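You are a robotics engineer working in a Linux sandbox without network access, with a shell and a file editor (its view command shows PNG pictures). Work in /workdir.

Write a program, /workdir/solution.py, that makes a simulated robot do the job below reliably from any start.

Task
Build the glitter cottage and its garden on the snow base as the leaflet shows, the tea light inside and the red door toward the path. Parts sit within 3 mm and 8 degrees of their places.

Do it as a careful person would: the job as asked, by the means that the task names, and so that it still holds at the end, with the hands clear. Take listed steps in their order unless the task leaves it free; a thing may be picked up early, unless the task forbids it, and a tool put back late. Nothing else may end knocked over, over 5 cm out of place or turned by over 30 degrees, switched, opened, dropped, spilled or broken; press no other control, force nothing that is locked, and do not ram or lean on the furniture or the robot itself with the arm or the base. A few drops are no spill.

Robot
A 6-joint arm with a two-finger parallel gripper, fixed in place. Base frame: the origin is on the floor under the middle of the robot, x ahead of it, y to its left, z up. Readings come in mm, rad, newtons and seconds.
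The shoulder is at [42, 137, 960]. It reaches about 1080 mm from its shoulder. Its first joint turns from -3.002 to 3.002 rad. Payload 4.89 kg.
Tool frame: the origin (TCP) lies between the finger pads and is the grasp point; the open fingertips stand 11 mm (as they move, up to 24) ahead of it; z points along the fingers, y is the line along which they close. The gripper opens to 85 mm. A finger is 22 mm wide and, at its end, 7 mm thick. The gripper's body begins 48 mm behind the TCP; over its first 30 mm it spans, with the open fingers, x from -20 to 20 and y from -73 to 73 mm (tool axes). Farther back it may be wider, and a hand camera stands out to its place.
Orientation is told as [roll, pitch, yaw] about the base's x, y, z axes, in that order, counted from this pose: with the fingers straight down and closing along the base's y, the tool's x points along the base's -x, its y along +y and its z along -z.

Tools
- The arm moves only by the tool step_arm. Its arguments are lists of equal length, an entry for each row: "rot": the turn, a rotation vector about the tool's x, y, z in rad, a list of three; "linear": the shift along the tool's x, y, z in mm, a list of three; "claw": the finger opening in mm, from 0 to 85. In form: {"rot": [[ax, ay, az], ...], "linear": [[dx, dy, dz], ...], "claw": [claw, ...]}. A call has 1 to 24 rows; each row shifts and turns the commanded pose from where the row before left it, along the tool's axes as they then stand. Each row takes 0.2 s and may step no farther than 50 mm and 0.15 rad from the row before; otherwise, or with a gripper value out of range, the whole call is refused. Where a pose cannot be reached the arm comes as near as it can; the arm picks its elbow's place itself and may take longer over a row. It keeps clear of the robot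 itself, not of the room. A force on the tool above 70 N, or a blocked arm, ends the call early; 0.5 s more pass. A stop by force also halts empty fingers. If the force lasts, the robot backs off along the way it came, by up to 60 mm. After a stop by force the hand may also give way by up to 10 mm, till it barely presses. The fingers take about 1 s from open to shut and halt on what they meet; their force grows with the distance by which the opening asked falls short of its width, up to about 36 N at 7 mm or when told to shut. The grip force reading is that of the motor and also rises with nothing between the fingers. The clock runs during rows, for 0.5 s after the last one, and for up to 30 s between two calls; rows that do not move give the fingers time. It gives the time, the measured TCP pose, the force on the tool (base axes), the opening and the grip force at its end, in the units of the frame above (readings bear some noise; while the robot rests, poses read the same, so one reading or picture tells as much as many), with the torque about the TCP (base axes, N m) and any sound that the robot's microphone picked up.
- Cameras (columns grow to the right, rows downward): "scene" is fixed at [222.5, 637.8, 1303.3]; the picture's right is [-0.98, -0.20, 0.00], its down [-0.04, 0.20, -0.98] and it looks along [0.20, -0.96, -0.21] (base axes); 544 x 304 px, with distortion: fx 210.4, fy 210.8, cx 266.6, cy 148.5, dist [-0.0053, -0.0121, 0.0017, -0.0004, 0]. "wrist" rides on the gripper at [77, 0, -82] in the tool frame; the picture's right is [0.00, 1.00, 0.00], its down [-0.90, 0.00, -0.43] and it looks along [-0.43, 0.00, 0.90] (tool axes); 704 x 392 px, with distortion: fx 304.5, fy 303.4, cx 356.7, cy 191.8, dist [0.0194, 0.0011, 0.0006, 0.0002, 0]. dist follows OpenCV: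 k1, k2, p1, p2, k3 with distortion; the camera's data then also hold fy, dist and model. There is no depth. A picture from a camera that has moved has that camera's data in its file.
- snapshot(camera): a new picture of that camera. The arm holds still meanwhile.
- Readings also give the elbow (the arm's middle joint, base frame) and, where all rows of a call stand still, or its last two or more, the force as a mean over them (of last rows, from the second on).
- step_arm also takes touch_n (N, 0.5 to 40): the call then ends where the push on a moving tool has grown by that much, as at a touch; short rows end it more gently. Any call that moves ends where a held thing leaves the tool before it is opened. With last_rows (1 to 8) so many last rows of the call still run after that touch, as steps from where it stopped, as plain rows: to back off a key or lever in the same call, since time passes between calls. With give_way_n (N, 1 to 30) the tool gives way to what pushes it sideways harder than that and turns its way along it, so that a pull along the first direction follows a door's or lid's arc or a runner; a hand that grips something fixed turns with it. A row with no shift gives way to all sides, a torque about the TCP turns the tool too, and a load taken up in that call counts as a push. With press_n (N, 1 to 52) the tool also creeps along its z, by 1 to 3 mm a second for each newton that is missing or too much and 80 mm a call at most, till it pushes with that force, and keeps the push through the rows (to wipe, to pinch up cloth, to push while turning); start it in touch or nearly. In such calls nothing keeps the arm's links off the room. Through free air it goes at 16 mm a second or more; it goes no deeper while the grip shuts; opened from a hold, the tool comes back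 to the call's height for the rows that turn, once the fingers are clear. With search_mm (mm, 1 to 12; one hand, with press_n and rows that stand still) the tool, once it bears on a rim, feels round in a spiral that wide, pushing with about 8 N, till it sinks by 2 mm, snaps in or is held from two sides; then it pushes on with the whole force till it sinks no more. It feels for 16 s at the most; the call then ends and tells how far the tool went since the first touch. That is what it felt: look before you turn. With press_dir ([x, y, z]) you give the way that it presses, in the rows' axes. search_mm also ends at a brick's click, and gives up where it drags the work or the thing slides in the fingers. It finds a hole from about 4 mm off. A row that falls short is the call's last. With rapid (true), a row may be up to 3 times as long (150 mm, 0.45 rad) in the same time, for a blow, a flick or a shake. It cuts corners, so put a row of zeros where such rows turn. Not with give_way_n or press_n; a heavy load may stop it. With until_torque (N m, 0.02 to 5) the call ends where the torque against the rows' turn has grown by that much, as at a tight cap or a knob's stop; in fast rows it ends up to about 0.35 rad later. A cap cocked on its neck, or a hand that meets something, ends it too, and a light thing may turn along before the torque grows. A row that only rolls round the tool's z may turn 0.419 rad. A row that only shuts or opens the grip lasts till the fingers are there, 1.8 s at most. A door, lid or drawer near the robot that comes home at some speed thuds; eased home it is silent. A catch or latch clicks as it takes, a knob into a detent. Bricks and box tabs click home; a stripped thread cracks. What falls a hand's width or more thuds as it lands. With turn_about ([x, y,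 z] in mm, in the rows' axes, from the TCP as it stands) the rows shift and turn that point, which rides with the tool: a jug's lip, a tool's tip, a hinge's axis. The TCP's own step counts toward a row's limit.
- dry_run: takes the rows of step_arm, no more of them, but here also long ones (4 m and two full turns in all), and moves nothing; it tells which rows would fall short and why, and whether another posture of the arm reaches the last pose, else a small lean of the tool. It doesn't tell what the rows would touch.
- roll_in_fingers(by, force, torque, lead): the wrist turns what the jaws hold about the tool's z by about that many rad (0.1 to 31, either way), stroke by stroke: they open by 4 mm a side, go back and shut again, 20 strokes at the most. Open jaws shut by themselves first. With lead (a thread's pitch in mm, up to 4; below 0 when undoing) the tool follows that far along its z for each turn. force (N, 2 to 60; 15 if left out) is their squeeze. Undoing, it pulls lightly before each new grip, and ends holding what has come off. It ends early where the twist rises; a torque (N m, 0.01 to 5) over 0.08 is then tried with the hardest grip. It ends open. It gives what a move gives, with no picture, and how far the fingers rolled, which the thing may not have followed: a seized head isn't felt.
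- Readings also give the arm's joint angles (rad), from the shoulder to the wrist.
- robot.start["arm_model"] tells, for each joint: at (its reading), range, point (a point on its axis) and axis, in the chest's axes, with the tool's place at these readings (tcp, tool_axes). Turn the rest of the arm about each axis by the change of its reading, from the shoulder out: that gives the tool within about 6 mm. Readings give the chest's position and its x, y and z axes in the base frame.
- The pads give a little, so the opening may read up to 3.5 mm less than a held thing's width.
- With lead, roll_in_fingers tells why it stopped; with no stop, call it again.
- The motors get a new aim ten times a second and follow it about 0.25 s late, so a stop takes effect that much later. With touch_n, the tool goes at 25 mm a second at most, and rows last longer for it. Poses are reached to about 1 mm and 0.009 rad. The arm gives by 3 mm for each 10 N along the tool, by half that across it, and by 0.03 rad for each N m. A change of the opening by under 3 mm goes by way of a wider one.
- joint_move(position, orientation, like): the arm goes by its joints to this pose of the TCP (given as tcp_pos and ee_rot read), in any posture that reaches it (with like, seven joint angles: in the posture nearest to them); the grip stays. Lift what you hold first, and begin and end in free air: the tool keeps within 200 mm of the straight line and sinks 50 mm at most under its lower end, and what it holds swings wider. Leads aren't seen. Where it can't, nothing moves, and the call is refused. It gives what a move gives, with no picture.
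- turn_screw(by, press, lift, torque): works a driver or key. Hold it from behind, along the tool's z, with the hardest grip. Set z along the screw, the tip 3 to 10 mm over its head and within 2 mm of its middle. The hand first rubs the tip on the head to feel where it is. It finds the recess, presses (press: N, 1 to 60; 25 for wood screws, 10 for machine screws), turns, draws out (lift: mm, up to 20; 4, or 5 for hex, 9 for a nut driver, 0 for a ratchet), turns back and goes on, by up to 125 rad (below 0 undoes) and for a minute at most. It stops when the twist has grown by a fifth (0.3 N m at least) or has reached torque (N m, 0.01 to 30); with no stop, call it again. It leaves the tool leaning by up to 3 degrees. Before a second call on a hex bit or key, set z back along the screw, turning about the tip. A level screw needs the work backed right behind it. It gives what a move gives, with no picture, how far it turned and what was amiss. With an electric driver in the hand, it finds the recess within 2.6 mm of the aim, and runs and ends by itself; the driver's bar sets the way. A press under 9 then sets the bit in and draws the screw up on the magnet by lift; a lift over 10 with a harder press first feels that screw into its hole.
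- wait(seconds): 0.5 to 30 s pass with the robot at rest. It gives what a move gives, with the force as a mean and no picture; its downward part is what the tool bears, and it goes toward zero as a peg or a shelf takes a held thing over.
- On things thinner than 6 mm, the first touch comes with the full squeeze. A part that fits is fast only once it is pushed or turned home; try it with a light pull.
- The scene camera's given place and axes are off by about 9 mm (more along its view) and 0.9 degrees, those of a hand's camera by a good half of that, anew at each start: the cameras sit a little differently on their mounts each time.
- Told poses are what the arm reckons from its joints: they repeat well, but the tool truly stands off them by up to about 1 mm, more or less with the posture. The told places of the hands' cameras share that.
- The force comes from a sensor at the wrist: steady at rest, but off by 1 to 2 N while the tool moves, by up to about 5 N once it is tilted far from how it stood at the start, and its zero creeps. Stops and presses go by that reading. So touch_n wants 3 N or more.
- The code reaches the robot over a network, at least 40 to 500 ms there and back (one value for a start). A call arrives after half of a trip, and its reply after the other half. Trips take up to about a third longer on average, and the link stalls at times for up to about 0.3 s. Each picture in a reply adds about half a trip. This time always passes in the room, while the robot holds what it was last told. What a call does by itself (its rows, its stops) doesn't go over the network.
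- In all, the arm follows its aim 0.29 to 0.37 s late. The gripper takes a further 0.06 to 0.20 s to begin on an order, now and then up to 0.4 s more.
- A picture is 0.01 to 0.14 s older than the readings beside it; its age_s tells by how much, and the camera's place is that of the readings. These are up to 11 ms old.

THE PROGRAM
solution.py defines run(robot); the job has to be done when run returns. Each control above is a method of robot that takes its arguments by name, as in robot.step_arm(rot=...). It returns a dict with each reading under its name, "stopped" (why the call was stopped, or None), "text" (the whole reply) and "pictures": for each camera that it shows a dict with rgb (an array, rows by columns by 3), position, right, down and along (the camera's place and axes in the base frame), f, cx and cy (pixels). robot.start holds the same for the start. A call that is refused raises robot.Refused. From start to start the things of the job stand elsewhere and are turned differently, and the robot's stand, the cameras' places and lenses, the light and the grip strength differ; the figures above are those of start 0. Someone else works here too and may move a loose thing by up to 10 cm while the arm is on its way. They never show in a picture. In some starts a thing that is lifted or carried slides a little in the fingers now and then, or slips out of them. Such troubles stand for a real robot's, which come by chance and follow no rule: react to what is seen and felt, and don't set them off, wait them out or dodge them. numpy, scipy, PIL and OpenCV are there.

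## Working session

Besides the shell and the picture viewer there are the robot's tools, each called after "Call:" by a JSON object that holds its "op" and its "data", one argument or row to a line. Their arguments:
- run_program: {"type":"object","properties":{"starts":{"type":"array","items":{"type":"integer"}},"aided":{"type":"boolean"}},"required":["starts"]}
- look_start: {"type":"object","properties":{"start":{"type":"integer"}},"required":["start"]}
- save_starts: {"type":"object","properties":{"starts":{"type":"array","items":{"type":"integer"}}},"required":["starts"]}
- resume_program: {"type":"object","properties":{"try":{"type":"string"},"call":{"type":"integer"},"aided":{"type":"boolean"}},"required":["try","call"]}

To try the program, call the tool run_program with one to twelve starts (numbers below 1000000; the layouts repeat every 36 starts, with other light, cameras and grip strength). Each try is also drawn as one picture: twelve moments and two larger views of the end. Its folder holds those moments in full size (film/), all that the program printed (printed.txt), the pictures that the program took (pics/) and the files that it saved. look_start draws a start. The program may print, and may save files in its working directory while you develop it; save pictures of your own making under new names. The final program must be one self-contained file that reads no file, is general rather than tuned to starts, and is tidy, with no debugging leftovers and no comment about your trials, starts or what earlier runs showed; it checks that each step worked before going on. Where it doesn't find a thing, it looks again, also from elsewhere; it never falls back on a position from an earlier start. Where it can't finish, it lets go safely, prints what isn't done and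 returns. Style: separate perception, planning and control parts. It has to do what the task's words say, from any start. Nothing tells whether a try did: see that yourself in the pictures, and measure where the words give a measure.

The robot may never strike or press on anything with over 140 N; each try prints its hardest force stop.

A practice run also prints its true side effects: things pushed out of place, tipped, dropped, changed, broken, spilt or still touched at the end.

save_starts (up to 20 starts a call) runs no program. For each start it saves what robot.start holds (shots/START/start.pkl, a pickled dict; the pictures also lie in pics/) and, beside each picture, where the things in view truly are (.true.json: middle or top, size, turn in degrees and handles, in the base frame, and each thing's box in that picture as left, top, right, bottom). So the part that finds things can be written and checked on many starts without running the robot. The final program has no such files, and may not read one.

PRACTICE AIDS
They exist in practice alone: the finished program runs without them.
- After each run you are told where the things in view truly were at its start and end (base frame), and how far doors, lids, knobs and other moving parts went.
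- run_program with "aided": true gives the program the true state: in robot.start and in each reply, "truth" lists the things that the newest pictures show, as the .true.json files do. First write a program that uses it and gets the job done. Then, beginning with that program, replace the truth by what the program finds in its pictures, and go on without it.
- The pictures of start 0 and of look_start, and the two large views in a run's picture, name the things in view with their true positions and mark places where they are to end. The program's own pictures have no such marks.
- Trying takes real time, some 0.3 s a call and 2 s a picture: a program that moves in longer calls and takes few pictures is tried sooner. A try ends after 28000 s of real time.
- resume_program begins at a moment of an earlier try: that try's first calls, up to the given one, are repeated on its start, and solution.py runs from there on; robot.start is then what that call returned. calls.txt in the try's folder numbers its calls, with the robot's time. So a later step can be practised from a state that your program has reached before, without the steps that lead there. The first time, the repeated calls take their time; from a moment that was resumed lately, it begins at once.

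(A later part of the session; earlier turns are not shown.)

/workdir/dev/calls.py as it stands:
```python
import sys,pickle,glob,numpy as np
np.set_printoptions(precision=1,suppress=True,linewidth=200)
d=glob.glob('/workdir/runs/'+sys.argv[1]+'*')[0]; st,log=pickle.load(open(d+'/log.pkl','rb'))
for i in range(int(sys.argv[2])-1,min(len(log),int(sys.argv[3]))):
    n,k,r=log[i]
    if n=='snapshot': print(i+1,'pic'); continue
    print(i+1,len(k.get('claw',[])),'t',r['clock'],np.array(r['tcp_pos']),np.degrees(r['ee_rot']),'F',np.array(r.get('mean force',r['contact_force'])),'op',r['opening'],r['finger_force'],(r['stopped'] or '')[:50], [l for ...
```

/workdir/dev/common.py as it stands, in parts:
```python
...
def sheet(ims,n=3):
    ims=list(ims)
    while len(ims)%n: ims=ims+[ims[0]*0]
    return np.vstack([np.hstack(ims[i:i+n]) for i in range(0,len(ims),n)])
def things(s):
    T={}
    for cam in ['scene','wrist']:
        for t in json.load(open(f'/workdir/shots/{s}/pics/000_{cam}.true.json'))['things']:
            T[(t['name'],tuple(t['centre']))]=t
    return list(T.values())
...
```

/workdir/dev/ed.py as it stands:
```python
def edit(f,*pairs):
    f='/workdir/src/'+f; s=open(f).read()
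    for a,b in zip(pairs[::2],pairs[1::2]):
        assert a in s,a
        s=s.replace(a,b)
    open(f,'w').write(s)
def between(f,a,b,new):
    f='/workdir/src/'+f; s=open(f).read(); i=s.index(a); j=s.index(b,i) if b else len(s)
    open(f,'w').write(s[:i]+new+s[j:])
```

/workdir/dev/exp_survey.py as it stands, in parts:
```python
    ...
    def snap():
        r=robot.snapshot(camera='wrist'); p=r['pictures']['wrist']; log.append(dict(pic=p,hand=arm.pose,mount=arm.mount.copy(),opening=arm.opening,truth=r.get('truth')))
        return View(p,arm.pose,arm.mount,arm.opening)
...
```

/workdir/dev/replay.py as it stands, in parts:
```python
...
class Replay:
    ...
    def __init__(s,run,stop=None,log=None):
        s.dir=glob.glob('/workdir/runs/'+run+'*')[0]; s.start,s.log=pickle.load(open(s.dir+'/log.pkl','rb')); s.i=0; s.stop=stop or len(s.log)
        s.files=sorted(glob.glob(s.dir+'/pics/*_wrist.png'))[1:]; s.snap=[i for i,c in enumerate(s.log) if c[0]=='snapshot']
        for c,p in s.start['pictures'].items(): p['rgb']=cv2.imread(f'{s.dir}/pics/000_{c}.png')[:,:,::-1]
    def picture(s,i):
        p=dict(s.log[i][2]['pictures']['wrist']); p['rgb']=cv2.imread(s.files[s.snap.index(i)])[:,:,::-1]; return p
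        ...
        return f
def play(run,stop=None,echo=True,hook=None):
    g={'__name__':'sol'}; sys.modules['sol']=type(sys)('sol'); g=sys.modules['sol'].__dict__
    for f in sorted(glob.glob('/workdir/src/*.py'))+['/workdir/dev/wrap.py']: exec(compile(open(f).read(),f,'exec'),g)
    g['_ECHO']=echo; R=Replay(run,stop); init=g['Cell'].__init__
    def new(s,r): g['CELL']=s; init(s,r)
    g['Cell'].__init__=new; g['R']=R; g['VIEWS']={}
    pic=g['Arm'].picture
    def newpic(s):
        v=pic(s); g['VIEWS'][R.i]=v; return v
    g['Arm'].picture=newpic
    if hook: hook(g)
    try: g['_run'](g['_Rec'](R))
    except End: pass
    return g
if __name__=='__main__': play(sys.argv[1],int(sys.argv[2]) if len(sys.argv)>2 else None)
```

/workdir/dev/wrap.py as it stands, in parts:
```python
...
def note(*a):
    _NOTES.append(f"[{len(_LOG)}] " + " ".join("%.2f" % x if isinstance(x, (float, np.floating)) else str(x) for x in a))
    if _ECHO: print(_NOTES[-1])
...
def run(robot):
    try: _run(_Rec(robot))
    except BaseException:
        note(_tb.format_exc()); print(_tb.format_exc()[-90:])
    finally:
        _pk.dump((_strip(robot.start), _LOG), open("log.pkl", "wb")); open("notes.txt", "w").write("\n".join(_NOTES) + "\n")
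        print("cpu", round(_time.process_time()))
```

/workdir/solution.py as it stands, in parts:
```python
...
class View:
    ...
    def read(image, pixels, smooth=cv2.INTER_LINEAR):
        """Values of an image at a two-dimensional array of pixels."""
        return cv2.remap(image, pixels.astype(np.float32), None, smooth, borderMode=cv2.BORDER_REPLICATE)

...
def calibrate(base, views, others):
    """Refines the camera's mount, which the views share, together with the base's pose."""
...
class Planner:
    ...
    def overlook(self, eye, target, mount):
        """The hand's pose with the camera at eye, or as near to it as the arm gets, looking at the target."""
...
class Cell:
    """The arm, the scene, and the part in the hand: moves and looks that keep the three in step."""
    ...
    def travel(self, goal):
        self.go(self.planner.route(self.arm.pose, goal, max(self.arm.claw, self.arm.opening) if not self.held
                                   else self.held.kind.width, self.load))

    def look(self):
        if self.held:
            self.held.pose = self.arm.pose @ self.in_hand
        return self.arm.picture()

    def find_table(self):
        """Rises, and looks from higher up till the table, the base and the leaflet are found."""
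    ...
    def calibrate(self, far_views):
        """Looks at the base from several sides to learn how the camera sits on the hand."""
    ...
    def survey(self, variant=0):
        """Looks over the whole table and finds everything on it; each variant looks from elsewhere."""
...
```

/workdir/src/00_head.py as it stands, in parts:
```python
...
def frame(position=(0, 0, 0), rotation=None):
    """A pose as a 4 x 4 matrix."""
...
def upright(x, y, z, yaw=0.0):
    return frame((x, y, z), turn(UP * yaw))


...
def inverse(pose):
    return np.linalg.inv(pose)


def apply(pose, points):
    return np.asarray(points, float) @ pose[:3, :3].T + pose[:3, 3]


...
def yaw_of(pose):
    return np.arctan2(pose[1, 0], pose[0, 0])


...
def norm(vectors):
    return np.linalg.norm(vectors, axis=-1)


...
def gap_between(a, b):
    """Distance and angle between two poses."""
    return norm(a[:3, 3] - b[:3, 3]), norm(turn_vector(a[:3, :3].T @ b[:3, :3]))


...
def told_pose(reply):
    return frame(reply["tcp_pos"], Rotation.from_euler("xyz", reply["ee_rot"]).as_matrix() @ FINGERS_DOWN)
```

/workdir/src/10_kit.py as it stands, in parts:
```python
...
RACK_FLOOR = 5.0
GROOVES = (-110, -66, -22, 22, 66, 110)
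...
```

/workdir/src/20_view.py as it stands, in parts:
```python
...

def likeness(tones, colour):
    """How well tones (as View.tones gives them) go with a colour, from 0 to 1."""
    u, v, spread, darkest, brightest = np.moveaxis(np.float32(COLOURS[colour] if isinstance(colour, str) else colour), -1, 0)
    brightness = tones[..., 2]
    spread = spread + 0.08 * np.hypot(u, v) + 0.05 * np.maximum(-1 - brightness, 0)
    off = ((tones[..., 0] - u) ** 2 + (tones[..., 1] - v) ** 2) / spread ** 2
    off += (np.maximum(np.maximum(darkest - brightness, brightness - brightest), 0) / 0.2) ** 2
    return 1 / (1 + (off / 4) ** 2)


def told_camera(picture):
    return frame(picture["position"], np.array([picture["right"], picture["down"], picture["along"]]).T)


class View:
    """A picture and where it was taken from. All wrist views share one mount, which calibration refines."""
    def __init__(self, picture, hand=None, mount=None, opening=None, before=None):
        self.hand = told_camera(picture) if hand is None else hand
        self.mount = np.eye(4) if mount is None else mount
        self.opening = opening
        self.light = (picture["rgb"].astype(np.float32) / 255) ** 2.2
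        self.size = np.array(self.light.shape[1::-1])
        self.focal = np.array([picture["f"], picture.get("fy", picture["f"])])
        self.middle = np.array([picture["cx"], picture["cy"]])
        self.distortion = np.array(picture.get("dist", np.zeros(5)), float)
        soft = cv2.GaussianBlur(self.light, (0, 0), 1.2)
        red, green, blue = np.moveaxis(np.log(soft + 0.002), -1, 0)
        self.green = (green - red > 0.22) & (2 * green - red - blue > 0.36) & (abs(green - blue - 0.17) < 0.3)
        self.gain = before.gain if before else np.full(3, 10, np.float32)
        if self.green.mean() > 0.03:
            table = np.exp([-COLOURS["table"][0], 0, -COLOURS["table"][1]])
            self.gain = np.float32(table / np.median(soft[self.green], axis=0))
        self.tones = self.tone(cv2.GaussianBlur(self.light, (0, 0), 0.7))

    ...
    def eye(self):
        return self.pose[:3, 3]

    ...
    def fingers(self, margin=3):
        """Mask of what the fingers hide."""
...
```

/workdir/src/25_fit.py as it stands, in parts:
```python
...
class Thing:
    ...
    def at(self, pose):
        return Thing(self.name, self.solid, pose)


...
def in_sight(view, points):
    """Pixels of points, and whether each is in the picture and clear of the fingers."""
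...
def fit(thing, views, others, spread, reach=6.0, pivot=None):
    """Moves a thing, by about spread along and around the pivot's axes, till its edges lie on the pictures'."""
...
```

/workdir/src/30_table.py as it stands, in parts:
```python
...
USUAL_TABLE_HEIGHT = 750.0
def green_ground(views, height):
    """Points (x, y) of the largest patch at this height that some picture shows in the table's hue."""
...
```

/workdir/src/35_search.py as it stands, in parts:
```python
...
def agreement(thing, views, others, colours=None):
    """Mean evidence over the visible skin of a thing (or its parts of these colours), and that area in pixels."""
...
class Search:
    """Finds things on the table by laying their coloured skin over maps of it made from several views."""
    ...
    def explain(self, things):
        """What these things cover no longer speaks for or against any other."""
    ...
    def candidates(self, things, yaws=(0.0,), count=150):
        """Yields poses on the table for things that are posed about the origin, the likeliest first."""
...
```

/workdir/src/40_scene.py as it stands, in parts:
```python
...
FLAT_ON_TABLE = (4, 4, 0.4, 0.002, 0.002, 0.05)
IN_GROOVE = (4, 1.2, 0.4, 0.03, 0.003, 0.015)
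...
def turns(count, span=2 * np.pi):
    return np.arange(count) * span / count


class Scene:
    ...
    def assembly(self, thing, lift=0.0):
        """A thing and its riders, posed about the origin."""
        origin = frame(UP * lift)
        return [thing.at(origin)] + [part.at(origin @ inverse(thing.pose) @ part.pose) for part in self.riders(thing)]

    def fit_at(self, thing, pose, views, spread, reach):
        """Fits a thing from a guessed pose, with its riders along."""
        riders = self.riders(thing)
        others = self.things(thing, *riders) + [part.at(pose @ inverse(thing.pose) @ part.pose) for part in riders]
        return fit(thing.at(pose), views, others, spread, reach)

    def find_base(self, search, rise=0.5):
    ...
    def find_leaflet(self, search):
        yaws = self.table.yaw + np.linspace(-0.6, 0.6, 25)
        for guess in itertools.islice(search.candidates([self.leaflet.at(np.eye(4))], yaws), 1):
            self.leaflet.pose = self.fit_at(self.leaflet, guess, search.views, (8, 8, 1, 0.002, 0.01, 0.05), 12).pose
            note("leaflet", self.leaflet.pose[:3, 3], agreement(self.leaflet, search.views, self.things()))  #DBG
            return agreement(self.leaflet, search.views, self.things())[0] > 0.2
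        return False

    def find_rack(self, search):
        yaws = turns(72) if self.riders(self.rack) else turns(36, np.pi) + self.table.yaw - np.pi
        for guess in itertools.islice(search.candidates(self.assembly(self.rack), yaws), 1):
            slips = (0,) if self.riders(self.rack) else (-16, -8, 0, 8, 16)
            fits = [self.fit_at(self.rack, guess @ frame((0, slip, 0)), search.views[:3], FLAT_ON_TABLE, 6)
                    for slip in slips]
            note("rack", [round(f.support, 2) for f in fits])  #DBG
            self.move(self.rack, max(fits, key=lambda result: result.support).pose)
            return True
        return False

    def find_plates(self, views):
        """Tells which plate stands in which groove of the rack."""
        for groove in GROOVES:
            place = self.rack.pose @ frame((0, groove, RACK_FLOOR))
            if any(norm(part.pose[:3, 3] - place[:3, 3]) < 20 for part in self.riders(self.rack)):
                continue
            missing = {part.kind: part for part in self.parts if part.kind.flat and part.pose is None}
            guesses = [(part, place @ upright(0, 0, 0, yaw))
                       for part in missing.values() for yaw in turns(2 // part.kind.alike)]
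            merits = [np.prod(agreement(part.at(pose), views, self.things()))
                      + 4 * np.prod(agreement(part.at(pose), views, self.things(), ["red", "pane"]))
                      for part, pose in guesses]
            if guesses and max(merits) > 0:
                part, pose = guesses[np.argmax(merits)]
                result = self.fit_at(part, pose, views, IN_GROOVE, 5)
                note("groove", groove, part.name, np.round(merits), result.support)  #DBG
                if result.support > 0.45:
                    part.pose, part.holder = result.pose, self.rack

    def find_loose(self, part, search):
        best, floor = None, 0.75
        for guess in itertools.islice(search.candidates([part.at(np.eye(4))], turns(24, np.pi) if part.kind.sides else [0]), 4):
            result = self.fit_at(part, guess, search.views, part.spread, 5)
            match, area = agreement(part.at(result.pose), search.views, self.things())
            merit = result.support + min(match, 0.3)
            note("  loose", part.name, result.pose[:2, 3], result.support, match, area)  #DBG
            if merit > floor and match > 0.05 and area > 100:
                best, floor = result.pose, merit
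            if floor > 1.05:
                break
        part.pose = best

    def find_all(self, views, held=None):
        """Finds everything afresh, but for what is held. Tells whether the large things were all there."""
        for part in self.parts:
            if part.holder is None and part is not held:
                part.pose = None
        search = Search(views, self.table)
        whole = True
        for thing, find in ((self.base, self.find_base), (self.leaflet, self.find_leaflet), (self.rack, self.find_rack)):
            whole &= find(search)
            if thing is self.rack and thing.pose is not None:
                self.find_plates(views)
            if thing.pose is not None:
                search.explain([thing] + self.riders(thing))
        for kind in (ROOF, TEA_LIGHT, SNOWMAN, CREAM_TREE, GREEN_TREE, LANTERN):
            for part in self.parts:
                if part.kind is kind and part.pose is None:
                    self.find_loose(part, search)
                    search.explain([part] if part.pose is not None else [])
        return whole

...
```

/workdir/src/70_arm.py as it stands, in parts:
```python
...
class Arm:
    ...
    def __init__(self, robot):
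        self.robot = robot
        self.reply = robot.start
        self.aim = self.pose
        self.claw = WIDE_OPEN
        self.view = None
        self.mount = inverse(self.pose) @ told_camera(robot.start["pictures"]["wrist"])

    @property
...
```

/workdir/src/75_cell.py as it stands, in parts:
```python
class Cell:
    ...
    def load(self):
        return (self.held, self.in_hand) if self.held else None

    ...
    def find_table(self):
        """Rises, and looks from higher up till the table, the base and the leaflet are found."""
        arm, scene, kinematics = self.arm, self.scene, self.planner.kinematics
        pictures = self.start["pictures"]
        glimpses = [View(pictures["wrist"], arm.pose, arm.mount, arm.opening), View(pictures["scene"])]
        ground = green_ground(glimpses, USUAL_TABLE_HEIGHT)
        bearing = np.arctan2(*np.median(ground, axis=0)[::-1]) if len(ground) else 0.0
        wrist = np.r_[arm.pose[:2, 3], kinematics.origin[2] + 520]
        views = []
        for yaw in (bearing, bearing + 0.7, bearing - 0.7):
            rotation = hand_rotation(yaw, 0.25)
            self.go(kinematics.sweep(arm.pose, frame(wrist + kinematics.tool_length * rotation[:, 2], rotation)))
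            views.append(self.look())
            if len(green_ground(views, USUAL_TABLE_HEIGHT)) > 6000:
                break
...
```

View /workdir/view/a.png

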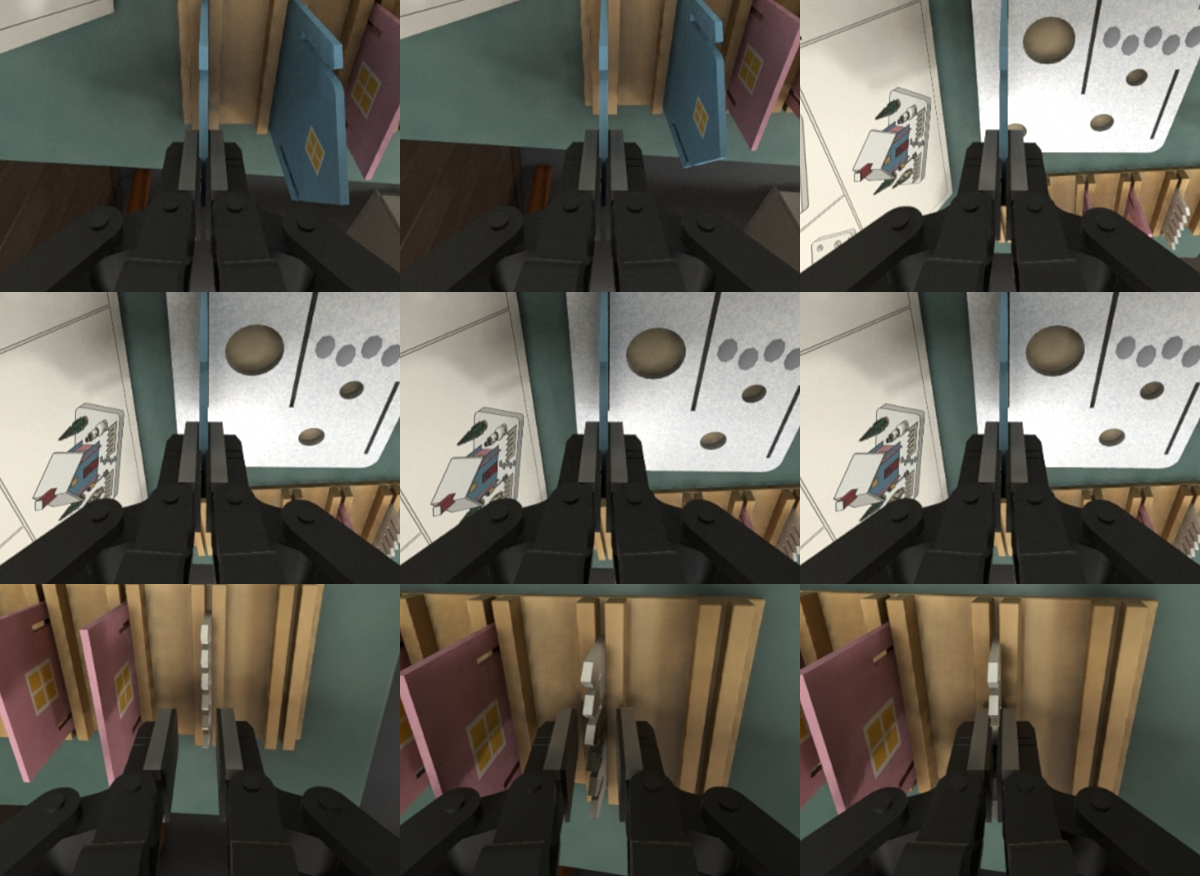

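```bash
cd /workdir && cat > dev/events.py <<'E'
import sys,pickle,glob,numpy as np
from scipy.spatial.transform import Rotation as Ro
np.set_printoptions(precision=1,suppress=True,linewidth=200)
for d in sorted(glob.glob('/workdir/runs/'+sys.argv[1]+'*'),key=lambda d:int(d.split('start')[-1])):
    st,log=pickle.load(open(d+'/log.pkl','rb')); last={}; inh=None; out=[]
    for i,(n,k,r) in enumerate(log):
        if 'tcp_pos' in r: p=np.array(r['tcp_pos']); R=Ro.from_euler('xyz',r['ee_rot']).as_matrix(); held=r['finger_force']>12 and r['opening']>1
        if not held: inh=None
        if n!='snapshot': continue
        T=r.get('truth') or []; T=T['things'] if isinstance(T,dict) else T
        near=min(T,key=lambda t:np.linalg.norm(t['centre']-p)) if T else None
        for t in T:
            c=np.array(t['centre']); seen=last.setdefault(t['name'],[])
            if held and t is near:
                l=R.T@(c-p)
                if inh is not None and np.linalg.norm(l-inh)>1.7: out.append(f"slide@{i+1} {t['name']} {l-inh}")
                inh=l; seen.append(c)
            elif seen and min(np.linalg.norm(c-s) for s in seen)>16 and len(seen)>3: out.append(f"moved@{i+1} {t['name']} {min(np.linalg.norm(c-s) for s in seen):.0f}"); seen.append(c)
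            else: seen.append(c)
    print(d.split('/')[-1],out)
E
python dev/events.py 014; python - <<'E'
import pickle
st,log=pickle.load(open('/workdir/runs/014_start9/log.pkl','rb'))
print([t for t in log[-2][2]['truth']][:2])
E
```

```text
014_start0 []
014_start1 []
014_start2 []
014_start4 ['slide@42 door gable [ 3.1  1.8 -0.2]', 'slide@125 toy snowman [ 1.2 -2.3 -0.3]', 'slide@152 picket fence [ 1.1 -1.5  0.5]', 'slide@176 picket fence [ 1.3 -1.6 -0.1]']
014_start5 ['moved@131 side wall 42', 'moved@162 side wall 43']
014_start6 []
014_start7 ['moved@129 side wall 41', 'moved@151 side wall 42']
014_start8 []
014_start9 []
014_start10 []
014_start11 ['moved@143 side wall 42', 'moved@167 side wall 42', 'slide@227 green brush tree [ 1.3  0.8 -0.7]']
014_start12 ['moved@247 window gable 28', 'moved@247 side wall 23', 'moved@247 side wall 25', 'moved@247 slotted drying rack 24']
[{'name': 'snow base', 'centre': [896.0, 78.0, 757.0], 'size': [220.0, 160.0, 14.0], 'yaw': -94.0, 'tilt': 0, 'foot_top_z': [750.0, 764.0]}, {'name': 'door gable', 'centre': [891.0, 79.0, 804.0], 'size': [90.0, 5.0, 100.0], 'yaw': -94.0, 'tilt': 3, 'foot_top_z': [754.0, 854.0]}]
```

```bash
cd /workdir && grep -h "held\|hover" runs/014_start4/notes.txt | awk -F'[][]' '($2>36 && $2<50) || ($2>120 && $2<135) || ($2>146&&$2<156)' | cut -c1-90; python - <<'E'
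import sys; sys.path.insert(0,'dev')
from replay import *
from common import *
load('0')
R=Replay('014_start4')
for i in range(34,48):
    n,k,r=R.log[i]
    if n!='snapshot': P=told_pose(r); continue
    t=[t for t in r['truth'] if t['name']=='door gable'][0]; print(i+1,apply(inverse(P),t['centre']),t['tilt'],t['yaw'],np.degrees(yaw_of(P)).round(1))
E
```

```text
[37]   held (0.10 0.29 0.00 | -2 -1 0) 0.93 52.81
[39]   held (-0.02 0.01 0.00 | 1 -4 0) 0.99 53.37
[42]   held (0.04 0.01 0.00 | 1 -1 -3) 0.97 53.18
[44]   held (0.03 0.01 -0.01 | 0 1 0) 0.93 53.23
[48]   held (0.01 0.02 -0.02 | 0 1 -0) 0.92 53.34
[48]   hover (-0.16 0.15 12.75 | 0 0 0)
[122]   held (0.03 0.01 -0.02 | 0 0 0) 0.93 94.38
[125]   held (0.06 0.16 -0.04 | -0 0 0) 0.89 91.17
[127]   held (-0.00 -0.03 -0.03 | 1 -1 0) 0.90 91.17
[133]   held (0.00 -0.00 -0.01 | -0 -0 0) 0.89 91.17
[133]   hover (0.30 0.26 10.46 | 7 -5 -5)
[147]   held (-0.04 0.25 -0.06 | 5 1 3) 0.93 34.30
[149]   held (0.08 -0.01 -0.03 | -1 3 0) 0.98 38.60
[152]   held (0.03 0.10 -0.01 | -1 1 -0) 0.72 38.67
[154]   held (-0.00 0.04 -0.02 | 1 0 -1) 0.95 38.69
[155]   held (0.02 -0.01 -0.02 | 0 0 -1) 0.96 38.70
[155]   hover (-0.20 -0.04 12.69 | -4 -5 5)Traceback (most recent call last):
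  File "<stdin>", line 9, in <module>
NameError: name 'P' is not defined. Did you mean: 'UP'?
```

```bash
cd /workdir && python - <<'E'
import sys; sys.path.insert(0,'dev')
from replay import *
from common import *
load('0')
R=Replay('014_start4')
for i in range(30,48):
    n,k,r=R.log[i]
    if n!='snapshot': P=told_pose(r); continue
    t=[t for t in r['truth'] if t['name']=='door gable'][0]; print(i+1,apply(inverse(P),t['centre']),t['tilt'],t['yaw'],np.degrees(yaw_of(P)).round(1),R.log[i-1][2]['clock'],r['pictures']['wrist']['age_s'])
E
```

```text
Traceback (most recent call last):
  File "<stdin>", line 9, in <module>
NameError: name 'P' is not defined. Did you mean: 'UP'?
```

```bash
cd /workdir && python - <<'E'
import sys; sys.path.insert(0,'dev')
from replay import *
from common import *
load('0')
R=Replay('014_start4')
for i in range(0,48):
    n,k,r=R.log[i]
    if n!='snapshot': P=told_pose(r); continue
    if i<33: continue
    t=[t for t in r['truth'] if t['name']=='door gable'][0]; print(i+1,apply(inverse(P),t['centre']),t['centre'],t['tilt'],t['yaw'],np.degrees(yaw_of(P)).round(1),R.log[i-1][2]['clock'],r['pictures']['wrist']['age_s'], apply(inverse(P),r['pictures']['wrist']['position']))
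E
```

```text
35 [ 1.75 -0.69 44.49] [927.0, 251.0, 805.0] 2 -79.0 100.3 85.1 0.038 [ 76.58   0.29 -80.12]
37 [ 1.6  -1.31 44.48] [927.0, 251.0, 805.0] 2 -80.0 100.4 87.3 0.034 [ 76.41   0.36 -80.24]
39 [ 2.73 -1.07 44.38] [927.0, 252.0, 827.0] 1 -80.0 100.3 89.8 0.043 [ 76.57   0.47 -80.12]
42 [-0.37  0.69 44.6 ] [858.0, -30.0, 844.0] 0 4.0 -176.0 98.0 0.02 [ 76.52  -0.38 -80.42]
44 [-0.42 -0.01 44.8 ] [860.0, -30.0, 816.0] 0 4.0 -176.0 100.1 0.019 [ 76.11  -0.31 -80.42]
48 [-0.34  0.29 44.8 ] [860.0, -30.0, 816.0] 0 4.0 -176.0 105.3 0.038 [ 76.2   -0.2  -80.22]
```

```bash
cd /workdir && python - <<'E'
import sys; sys.path.insert(0,'dev')
from replay import *
from common import *
g=play('014_start10',echo=False) if 0 else None
load('0','1','2','3')
R=Replay('014_start10'); ims=[]
for i in R.snap:
    p=R.picture(i); v=View(p); im=p['rgb'][:,:,::-1].copy(); print(v.green.mean(),len(green_ground([v],750)),p['position'])
    im2=im.copy(); im2[v.green]=(0,255,0); ims+=[cv2.resize(im,None,fx=.5,fy=.5),cv2.resize(im2,None,fx=.5,fy=.5)]
for c in ('wrist','scene'):
    p=R.start['pictures'][c]; v=View(p); im=p['rgb'][:,:,::-1].copy(); im2=im.copy(); im2[v.green]=(0,255,0); ims+=[cv2.resize(cv2.addWeighted(im,.7,im2,.3,0),(352,196))]
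    print(c,len(green_ground([v],750)))
cv2.imwrite('view/a.png',sheet(ims,4))
E
```

```text
0.03420686456400742 2624 [ 396.5 -118.6 1304.3]
0.02782206632653061 583 [ 379.9 -135.7 1303.2]
0.029289627782931354 2599 [ 420.  -115.1 1304.1]
wrist 1140
scene 11380
```

View /workdir/view/a.png

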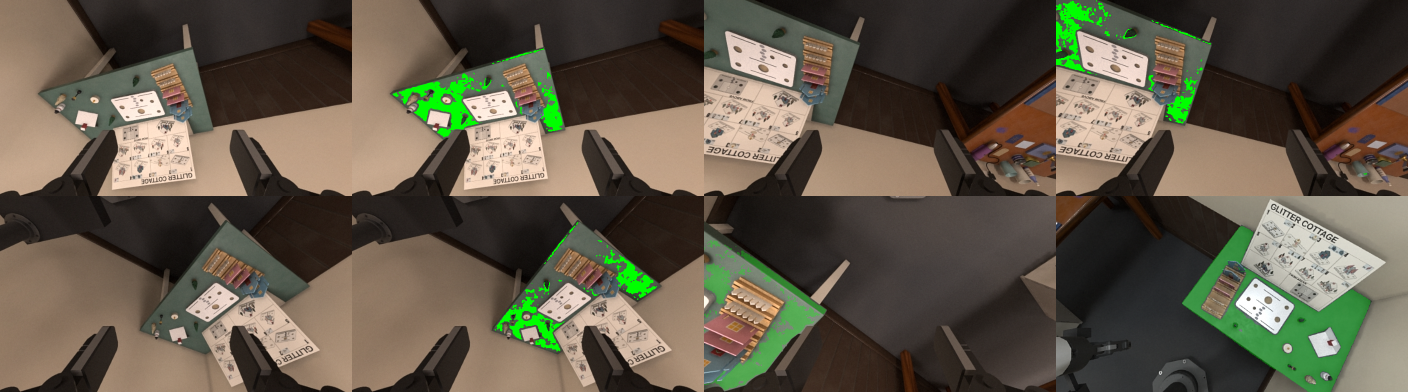

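```bash
cd /workdir && python - <<'E'
import sys; sys.path.insert(0,'dev')
from common import *
load('0','1','2','3')
for s in range(36):
    st=pickle.load(open(f'shots/{s}/start.pkl','rb')); p=st['pictures']['wrist']; H=told_pose(st)
    v=View(p,H,inverse(H)@told_camera(p),85)
    soft=cv2.GaussianBlur(v.light,(0,0),1.2); m=cv2.erode(v.fingers(0).astype('u1'),np.ones((11,11)))>0
    f=np.log(soft[m].mean(0)); L=np.log(soft+.002); u=L[...,1]-L[...,0]; w=L[...,1]-L[...,2]
    T=[t for t in things(s) if t['name']=='snow base'][0]; c=np.array(T['centre'])
    P=np.array([c+[dx,dy,-7] for dx in range(-140,100,10) for dy in range(-300,100,10)]); px,ok=in_sight(v,P); px=px[ok].astype(int)
    uu,ww=u[px[:,1],px[:,0]],w[px[:,1],px[:,0]]; k=uu>np.percentile(uu,50) if len(uu) else []
    fm=np.median(np.c_[u[m],w[m]],0)
    if len(uu)>30: print(s,'fing',fm,'lev',f[1].round(1),'table',np.array([np.median(uu[k]),np.median(ww[k])]),'diff',np.array([np.median(uu[k]),np.median(ww[k])])-fm)
E
```

```text
0 fing [-0.1   0.19] lev -3.5 table [0.44 0.19] diff [ 0.55 -0.01]
1 fing [-0.17  0.23] lev -4.1 table [0.21 0.17] diff [ 0.38 -0.06]
2 fing [0.06 0.17] lev -2.5 table [0.64 0.11] diff [ 0.58 -0.06]
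3 fing [-0.08  0.13] lev -2.8 table [0.5  0.16] diff [0.58 0.03]
4 fing [-0.02  0.08] lev -2.9 table [0.56 0.1 ] diff [0.58 0.02]
5 fing [-0.17  0.33] lev -2.8 table [0.43 0.29] diff [ 0.6  -0.05]
6 fing [-0.22  0.29] lev -2.6 table [0.41 0.18] diff [ 0.63 -0.11]
7 fing [-0.12  0.14] lev -3.8 table [0.48 0.15] diff [0.61 0.01]
8 fing [-0.23  0.25] lev -2.7 table [0.35 0.2 ] diff [ 0.58 -0.05]
9 fing [-0.11  0.19] lev -3.9 table [0.5  0.16] diff [ 0.61 -0.02]
11 fing [-0.04  0.09] lev -3.9 table [0.48 0.1 ] diff [0.52 0.01]
12 fing [-0.16  0.2 ] lev -3.9 table [0.45 0.26] diff [0.61 0.06]
13 fing [-0.01  0.12] lev -2.7 table [0.56 0.12] diff [0.57 0.01]
14 fing [-0.07  0.18] lev -3.4 table [0.51 0.2 ] diff [0.58 0.02]
15 fing [-0.08  0.09] lev -2.7 table [0.53 0.12] diff [0.61 0.03]
16 fing [-0.25  0.23] lev -3.9 table [0.35 0.25] diff [0.6  0.02]
17 fing [-0.12  0.24] lev -3.2 table [0.44 0.21] diff [ 0.56 -0.03]
18 fing [-0.04  0.13] lev -2.5 table [0.53 0.13] diff [0.58 0.  ]
19 fing [-0.04  0.03] lev -4.2 table [0.53 0.01] diff [ 0.57 -0.02]
20 fing [-0.11  0.15] lev -2.3 table [0.46 0.1 ] diff [ 0.57 -0.06]
21 fing [-0.03  0.1 ] lev -2.7 table [0.56 0.11] diff [0.59 0.01]
22 fing [-0.11  0.2 ] lev -3.8 table [0.45 0.15] diff [ 0.55 -0.05]
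23 fing [-0.07  0.19] lev -3.1 table [0.51 0.08] diff [ 0.58 -0.11]
24 fing [0.02 0.1 ] lev -3.7 table [0.62 0.12] diff [0.6  0.02]
25 fing [-0.09  0.22] lev -3.6 table [0.07 0.09] diff [ 0.17 -0.14]
26 fing [-0.12  0.19] lev -3.7 table [0.47 0.16] diff [ 0.59 -0.02]
27 fing [-0.08  0.17] lev -2.8 table [0.49 0.1 ] diff [ 0.56 -0.06]
28 fing [-0.21  0.22] lev -3.0 table [0.39 0.16] diff [ 0.6  -0.06]
29 fing [-0.04  0.08] lev -3.1 table [0.56 0.08] diff [0.6 0. ]
30 fing [-0.17  0.24] lev -2.4 table [0.4  0.25] diff [0.57 0.01]
31 fing [-0.12  0.1 ] lev -3.3 table [0.5  0.15] diff [0.62 0.04]
33 fing [-0.14  0.15] lev -3.9 table [0.42 0.13] diff [ 0.57 -0.02]
34 fing [-0.11  0.19] lev -3.7 table [0.48 0.16] diff [ 0.59 -0.03]
35 fing [-0.14  0.23] lev -3.0 table [0.49 0.17] diff [ 0.62 -0.06]
```

```bash
cd /workdir && python - <<'E'
import sys; sys.path.insert(0,'dev')
from ed import *
edit('20_view.py','''        self.green = (green - red > 0.22) & (2 * green - red - blue > 0.36) & (abs(green - blue - 0.17) < 0.3)
''','''        hue = np.stack([green - red, green - blue], -1)
        self.grey = before.grey if before else USUAL_GREY if opening is None else np.median(hue[self.fingers(0)], axis=0)
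        hue -= self.grey
        self.green = (hue[..., 0] > 0.34) & (hue.sum(-1) > 0.31) & (abs(hue[..., 1]) < 0.3)
''','''

def likeness(''','''USUAL_GREY = (-0.15, 0.17)


def likeness(''')
edit('70_arm.py','''        self.view = None
        self.mount = inverse(self.pose) @ told_camera(robot.start["pictures"]["wrist"])
''','''        picture = robot.start["pictures"]["wrist"]
        self.mount = inverse(self.pose) @ told_camera(picture)
        self.view = View(picture, self.pose, self.mount, self.opening)
''')
edit('75_cell.py','''        pictures = self.start["pictures"]
        glimpses = [View(pictures["wrist"], arm.pose, arm.mount, arm.opening), View(pictures["scene"])]
        ground = green_ground(glimpses, USUAL_TABLE_HEIGHT)
''','''        ground = green_ground([arm.view, View(self.start["pictures"]["scene"])], USUAL_TABLE_HEIGHT)
''')
E
cat > dev/snap.py <<'E'
"""cache the state before the first survey's find_all for runs: python dev/snap.py 014"""
import sys; sys.path.insert(0,'/workdir/dev')
from replay import *
def before_survey(run):
    def hook(g):
        def stop(s,views,*a,**k): g['SV']=views; raise End
        g['_find_all']=g['Scene'].find_all; g['Scene'].find_all=stop
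    g=play(run,echo=False,hook=hook); g['Scene'].find_all=g['_find_all']; return g
E
cat > dev/t4.py <<'E'
from snap import *
from common import things
for s in map(int,sys.argv[1:]):
    try: g=before_survey(f'014_start{s}/../014_start{s}' if 0 else f'014_start{s}')
    except Exception as e: print(s,repr(e)); continue
    globals().update({k:v for k,v in g.items() if k[0]!='_'}); sc=CELL.scene
    T=[t for c in R.log if c[0]=='snapshot' for t in c[2]['truth'] if 'rack' in t['name']][0]
    se=Search(SV,sc.table); sc.find_base(se); se.explain([sc.base]); sc.find_leaflet(se); se.explain([sc.leaflet])
    guess=next(se.candidates(sc.assembly(sc.rack),turns(36,np.pi)+sc.table.yaw-np.pi))
    print(s,'guess off',apply(inverse(guess),T['centre'])[:2],np.degrees(yaw_of(guess))-T['yaw'])
    for slip in range(-24,25,8):
        f=sc.fit_at(sc.rack,guess@frame((0,slip,0)),SV[:3],FLAT_ON_TABLE,6)
        a=agreement(sc.rack.at(f.pose),SV,sc.things(sc.rack))
        print('   ',slip,apply(inverse(f.pose),T['centre'])[:2],round(f.support,2),round(a[0],3))
E
sed -i "s#s.dir=glob.glob('/workdir/runs/'+run+'\*')\[0\]#s.dir=sorted(glob.glob('/workdir/runs/'+run+'*'),key=len)[0]#" dev/replay.py; sed -i "s#d=glob.glob('/workdir/runs/'+sys.argv\[1\]+'\*')\[0\]#d=sorted(glob.glob('/workdir/runs/'+sys.argv[1]+'*'),key=len)[0]#" dev/calls.py; python dev/t4.py 2 1 7 2>&1 | tail -30
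```

```text
2 Trouble('the arm fell short')
1 Trouble('the arm fell short')
7 guess off [ 0.02 12.96] 0.40924862027168274
    -24 [ 1.24 35.33] 0.35 0.298
    -16 [ 1.23 27.59] 0.39 0.306
    -8 [ 1.74 19.26] 0.43 0.327
    0 [ 1.15 12.4 ] 0.57 0.344
    8 [1.24 1.54] 0.62 0.354
    16 [1.24 1.54] 0.62 0.354
    24 [ 1.21 -8.8 ] 0.36 0.327
```

```bash
cd /workdir && python - <<'E'
import sys; sys.path.insert(0,'dev')
from ed import *
edit('../dev/replay.py','''def play(run,stop=None,echo=True,hook=None):''','''def play(run,stop=None,echo=True,hook=None,loose=False):''','''    if hook: hook(g)
''','''    if loose:
        def follow(s,poses,rest=1,**k):
            while R.i<len(R.log) and R.log[R.i][0]!='snapshot': s.reply=R.log[R.i][2]; R.i+=1
            s.aim=s.pose
        g['Arm'].follow=follow; g['Arm'].settle=lambda s,*a,**k: follow(s,[])
    if hook: hook(g)
''')
edit('../dev/snap.py','hook=hook)','hook=hook,loose=True)')
between('40_scene.py','    def find_rack','    def find_loose','''    def find_rack(self, search):
        """The rack's rails look alike, so of its likely places the one counts that also explains its plates."""
        rack, views = self.rack, search.views
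        yaws = turns(36, np.pi) + self.table.yaw - np.pi
        guess = next(search.candidates([rack.at(np.eye(4))], yaws), None)
        if guess is None:
            return False
        plates = [part for part in self.parts if part.kind.flat and part.pose is None]
        fits = [fit(rack.at(guess @ frame((0, slip, 0))), views[:3], self.things(rack), FLAT_ON_TABLE, 6)
                for slip in range(-24, 25, 8)]
        tried, best = [], (0.5, None, None)
        for result in sorted(fits, key=lambda result: -result.support):
            if len(tried) < 3 and all(gap_between(result.pose, pose)[0] > 3 for pose in tried):
                tried.append(result.pose)
                rack.pose = result.pose
                merit = self.find_plates(views)
                result = fit(rack, views[:3], self.things(), FLAT_ON_TABLE, 2)
                note("rack", result.pose[:2, 3], result.support, merit)  #DBG
                if result.support + merit > best[0]:
                    best = result.support + merit, result.pose, [part.pose for part in plates]
                for part in plates:
                    part.pose = part.holder = None
        rack.pose = best[1]
        for part, pose in zip(plates, best[2] or ()):
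            part.pose, part.holder = pose, None if pose is None else rack
        return rack.pose is not None

    def find_plates(self, views):
        """Tells which plate stands in which groove of the rack; gives the sum of their supports."""
        total = 0.0
        for groove in GROOVES:
            place = self.rack.pose @ frame((0, groove, RACK_FLOOR))
            missing = {part.kind: part for part in self.parts if part.kind.flat and part.pose is None}
            guesses = [(part, place @ upright(0, 0, 0, yaw))
                       for part in missing.values() for yaw in turns(2 // part.kind.alike)]
            merits = [np.prod(agreement(part.at(pose), views, self.things()))
                      + 4 * np.prod(agreement(part.at(pose), views, self.things(), ["red", "pane"]))
                      for part, pose in guesses]
            if guesses and max(merits) > 0:
                part, pose = guesses[np.argmax(merits)]
                result = self.fit_at(part, pose, views, IN_GROOVE, 5)
                if result.support > 0.45:
                    part.pose, part.holder = result.pose, self.rack
                    total += result.support
        return total

''')
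edit('40_scene.py','''            if part.holder is None and part is not held:
                part.pose = None
''','''            if not part.seat and part is not held:
                part.pose = part.holder = None
''','''            if thing is self.rack and thing.pose is not None:
                self.find_plates(views)
''','')
E
cat > dev/t4.py <<'E'
from snap import *
import time
def report(g,upto):
    sc=g['CELL'].scene; T={}
    for c in g['R'].log[:upto]:
        if c[0]=='snapshot':
            for t in c[2]['truth']: T[t['name'],tuple(np.round(np.array(t['centre'])/8))]=t
    out=[]
    for th in [sc.base,sc.rack]+sc.parts:
        if th.pose is None: out.append('MISSING '+th.name); continue
        t=min(T.values(),key=lambda t:np.linalg.norm(t['centre']-th.centre)); e=np.linalg.norm((t['centre']-th.centre)[:2])
        if e>2.5 or th.name.split()[0] not in t['name'].replace('brush ','')+' tea': out.append(f"{th.name}/{t['name']} {e:.1f}")
        if th.name=='door gable' and abs(g['wrap'](g['yaw_of'](th.pose)-np.radians(t['yaw'])))>.2: out.append('DOORFLIP')
    return out
if __name__=='__main__':
  for s in sys.argv[2:]:
    g=before_survey(f'{sys.argv[1]}_start{s}'); t=time.time(); n=len(g['_NOTES']); g['CELL'].scene.find_all(g['SV'])
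    print(s,round(time.time()-t),report(g,g['R'].i),[l.split(']')[-1] for l in g['_NOTES'][n:] if 'rack' in l],flush=True)
E
(python dev/t4.py 014 0 1 2 4 5 > /tmp/a 2>&1 & python dev/t4.py 014 6 7 8 9 11 12 > /tmp/b 2>&1; wait; cat /tmp/a /tmp/b)
```

```text
0 16 [] [' 0.84 5.15', ' 0.61 0.00', ' 0.58 1.90']
1 16 [] [' 0.87 4.87', ' 0.58 0.00', ' 0.41 0.00']
2 16 [] [' 0.65 0.00', ' 0.81 4.98', ' 0.53 1.17']
4 17 ['window gable/window gable 2.8', 'snowman/toy snowman 2.8'] [' 0.84 4.92', ' 0.59 0.00', ' 0.45 0.00']
5 15 [] [' 0.84 5.10', ' 0.61 0.00', ' 0.52 1.11']
6 19 ['tea light/battery tea light 2.5', 'green tree/green brush tree 2.6', 'lantern/toy lantern post 3.2'] [' 0.63 4.30', ' 0.45 0.53', ' 0.34 0.00']
7 16 ['door gable/door gable 2.6', 'fence/picket fence 2.6'] [' 0.81 5.07', ' 0.57 0.45', ' 0.43 0.00']
8 17 [] [' 0.85 4.96', ' 0.64 0.00', ' 0.51 1.19']
9 17 ['door gable/door gable 2.5'] [' 0.79 4.87', ' 0.62 0.48', ' 0.42 0.00']
11 15 [] [' 0.80 5.07', ' 0.59 0.00', ' 0.42 0.00']
12 11 [] [' 0.84 4.83', ' 0.57 0.00', ' 0.40 0.59']
```

```bash
cd /workdir && cat > dev/t5.py <<'E'
from snap import *
from common import things
for s in sys.argv[1:]:
    g=before_survey(f'014_start{s}'); T=g['CELL'].scene.table
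    L=[t for c in g['R'].log if c[0]=='snapshot' for t in c[2]['truth'] if 'leaflet' in t['name']][0]
    print(s,T.pose[:3,3],np.degrees(T.yaw).round(1),T.half,g['apply'](g['inverse'](T.pose),L['centre']),L['yaw'],L['centre'],flush=True)
E
(python dev/t5.py 0 1 2 4 5 > /tmp/a 2>&1 & python dev/t5.py 6 7 8 9 11 12 > /tmp/b 2>&1; wait; cat /tmp/a /tmp/b); python - <<'E'
import sys; sys.path.insert(0,'dev')
from common import *
for s in range(36):
    T=things(s); n=[t['name'] for t in T]
    if len(T)<16: print(s,len(T),'leaf' if any('leaf' in x for x in n) else 'NOLEAF','rack' if any('rack' in x for x in n) else 'NORACK',end='; ')
E
```

```text
0 [896.    20.   749.86] -0.0 [258. 366.] [163.    20.   133.14] -90.0 [1059.0, 40.0, 883.0]
1 [ 612.   -726.    749.42] -45.0 [260.8  368.28] [162.63  21.21 133.58] -135.0 [742.0, -826.0, 883.0]
2 [898.    68.   749.63] -0.0 [256. 366.] [165.    35.   133.37] -90.0 [1063.0, 103.0, 883.0]
4 [944.   -32.   749.57] -0.0 [258. 366.] [165.    22.   133.43] -90.0 [1109.0, -10.0, 883.0]
5 [ 802.   -132.    750.31] 0.0 [256. 366.] [157.    22.   132.69] -90.0 [959.0, -110.0, 883.0]
6 [993.96  68.6  750.57] 0.6 [265.3  367.64] [165.24  19.82 132.43] -90.0 [1159.0, 90.0, 883.0]
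7 [842.91  71.12 749.12] 0.4 [261.52 368.6 ] [166.22  17.69 133.88] -90.0 [1009.0, 90.0, 883.0]
8 [998.    20.   749.86] -0.0 [256. 366.] [161.    20.   133.14] -90.0 [1159.0, 40.0, 883.0]
9 [946.    18.   750.27] -0.0 [260. 368.] [169.     1.   132.73] -90.0 [1115.0, 19.0, 883.0]
11 [848.   -28.   750.87] 0.0 [258. 370.] [161.    18.   132.13] -90.0 [1009.0, -10.0, 883.0]
12 [938.01  71.19 750.4 ] 0.4 [262.47 368.42] [172.23  33.61 132.6 ] -90.0 [1110.0, 106.0, 883.0]
0 14 NOLEAF NORACK; 1 14 NOLEAF NORACK; 2 14 NOLEAF NORACK; 4 14 NOLEAF NORACK; 6 14 NOLEAF NORACK; 7 14 NOLEAF NORACK; 8 14 NOLEAF NORACK; 9 14 NOLEAF NORACK; 10 14 NOLEAF NORACK; 11 15 NOLEAF rack; 12 14 NOLEAF NORACK; 13 15 NOLEAF rack; 14 15 NOLEAF rack; 15 14 NOLEAF NORACK; 16 14 NOLEAF NORACK; 17 14 NOLEAF NORACK; 18 14 NOLEAF NORACK; 19 14 NOLEAF NORACK; 20 14 NOLEAF NORACK; 21 15 NOLEAF rack; 22 14 NOLEAF NORACK; 23 15 NOLEAF rack; 24 13 NOLEAF NORACK; 25 15 NOLEAF rack; 26 14 NOLEAF NORACK; 27 14 NOLEAF NORACK; 28 14 NOLEAF NORACK; 29 14 NOLEAF NORACK; 30 14 NOLEAF NORACK; 31 15 NOLEAF rack; 32 14 NOLEAF NORACK; 33 15 NOLEAF rack; 34 14 NOLEAF NORACK; 35 14 NOLEAF NORACK; 
```

```bash
cd /workdir && cat > dev/exp_scene.py <<'E'


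def _run(robot):
    cell = Cell(robot)
    cell.calibrate(cell.find_table())
    cell.survey()
    sc = cell.scene
    _pk.dump(dict(table=(sc.table.pose, sc.table.half), mount=cell.arm.mount, poses=[t.pose for t in [sc.base, sc.rack, sc.leaflet] + sc.parts]), open("scene.pkl", "wb"))
    eye = apply(sc.leaflet.pose, [-230, 0, 330])
    cell.travel(cell.planner.overlook(eye, apply(sc.leaflet.pose, [70, 0, 190]), cell.arm.mount))
    cell.look()
E
cat src/*.py dev/wrap.py dev/exp_scene.py > solution.py; sed -i 's/        print("cpu", round(_time.process_time()))/        pass/' solution.py; python -c "import ast;ast.parse(open('solution.py').read())"
```

```text
(no output)
```

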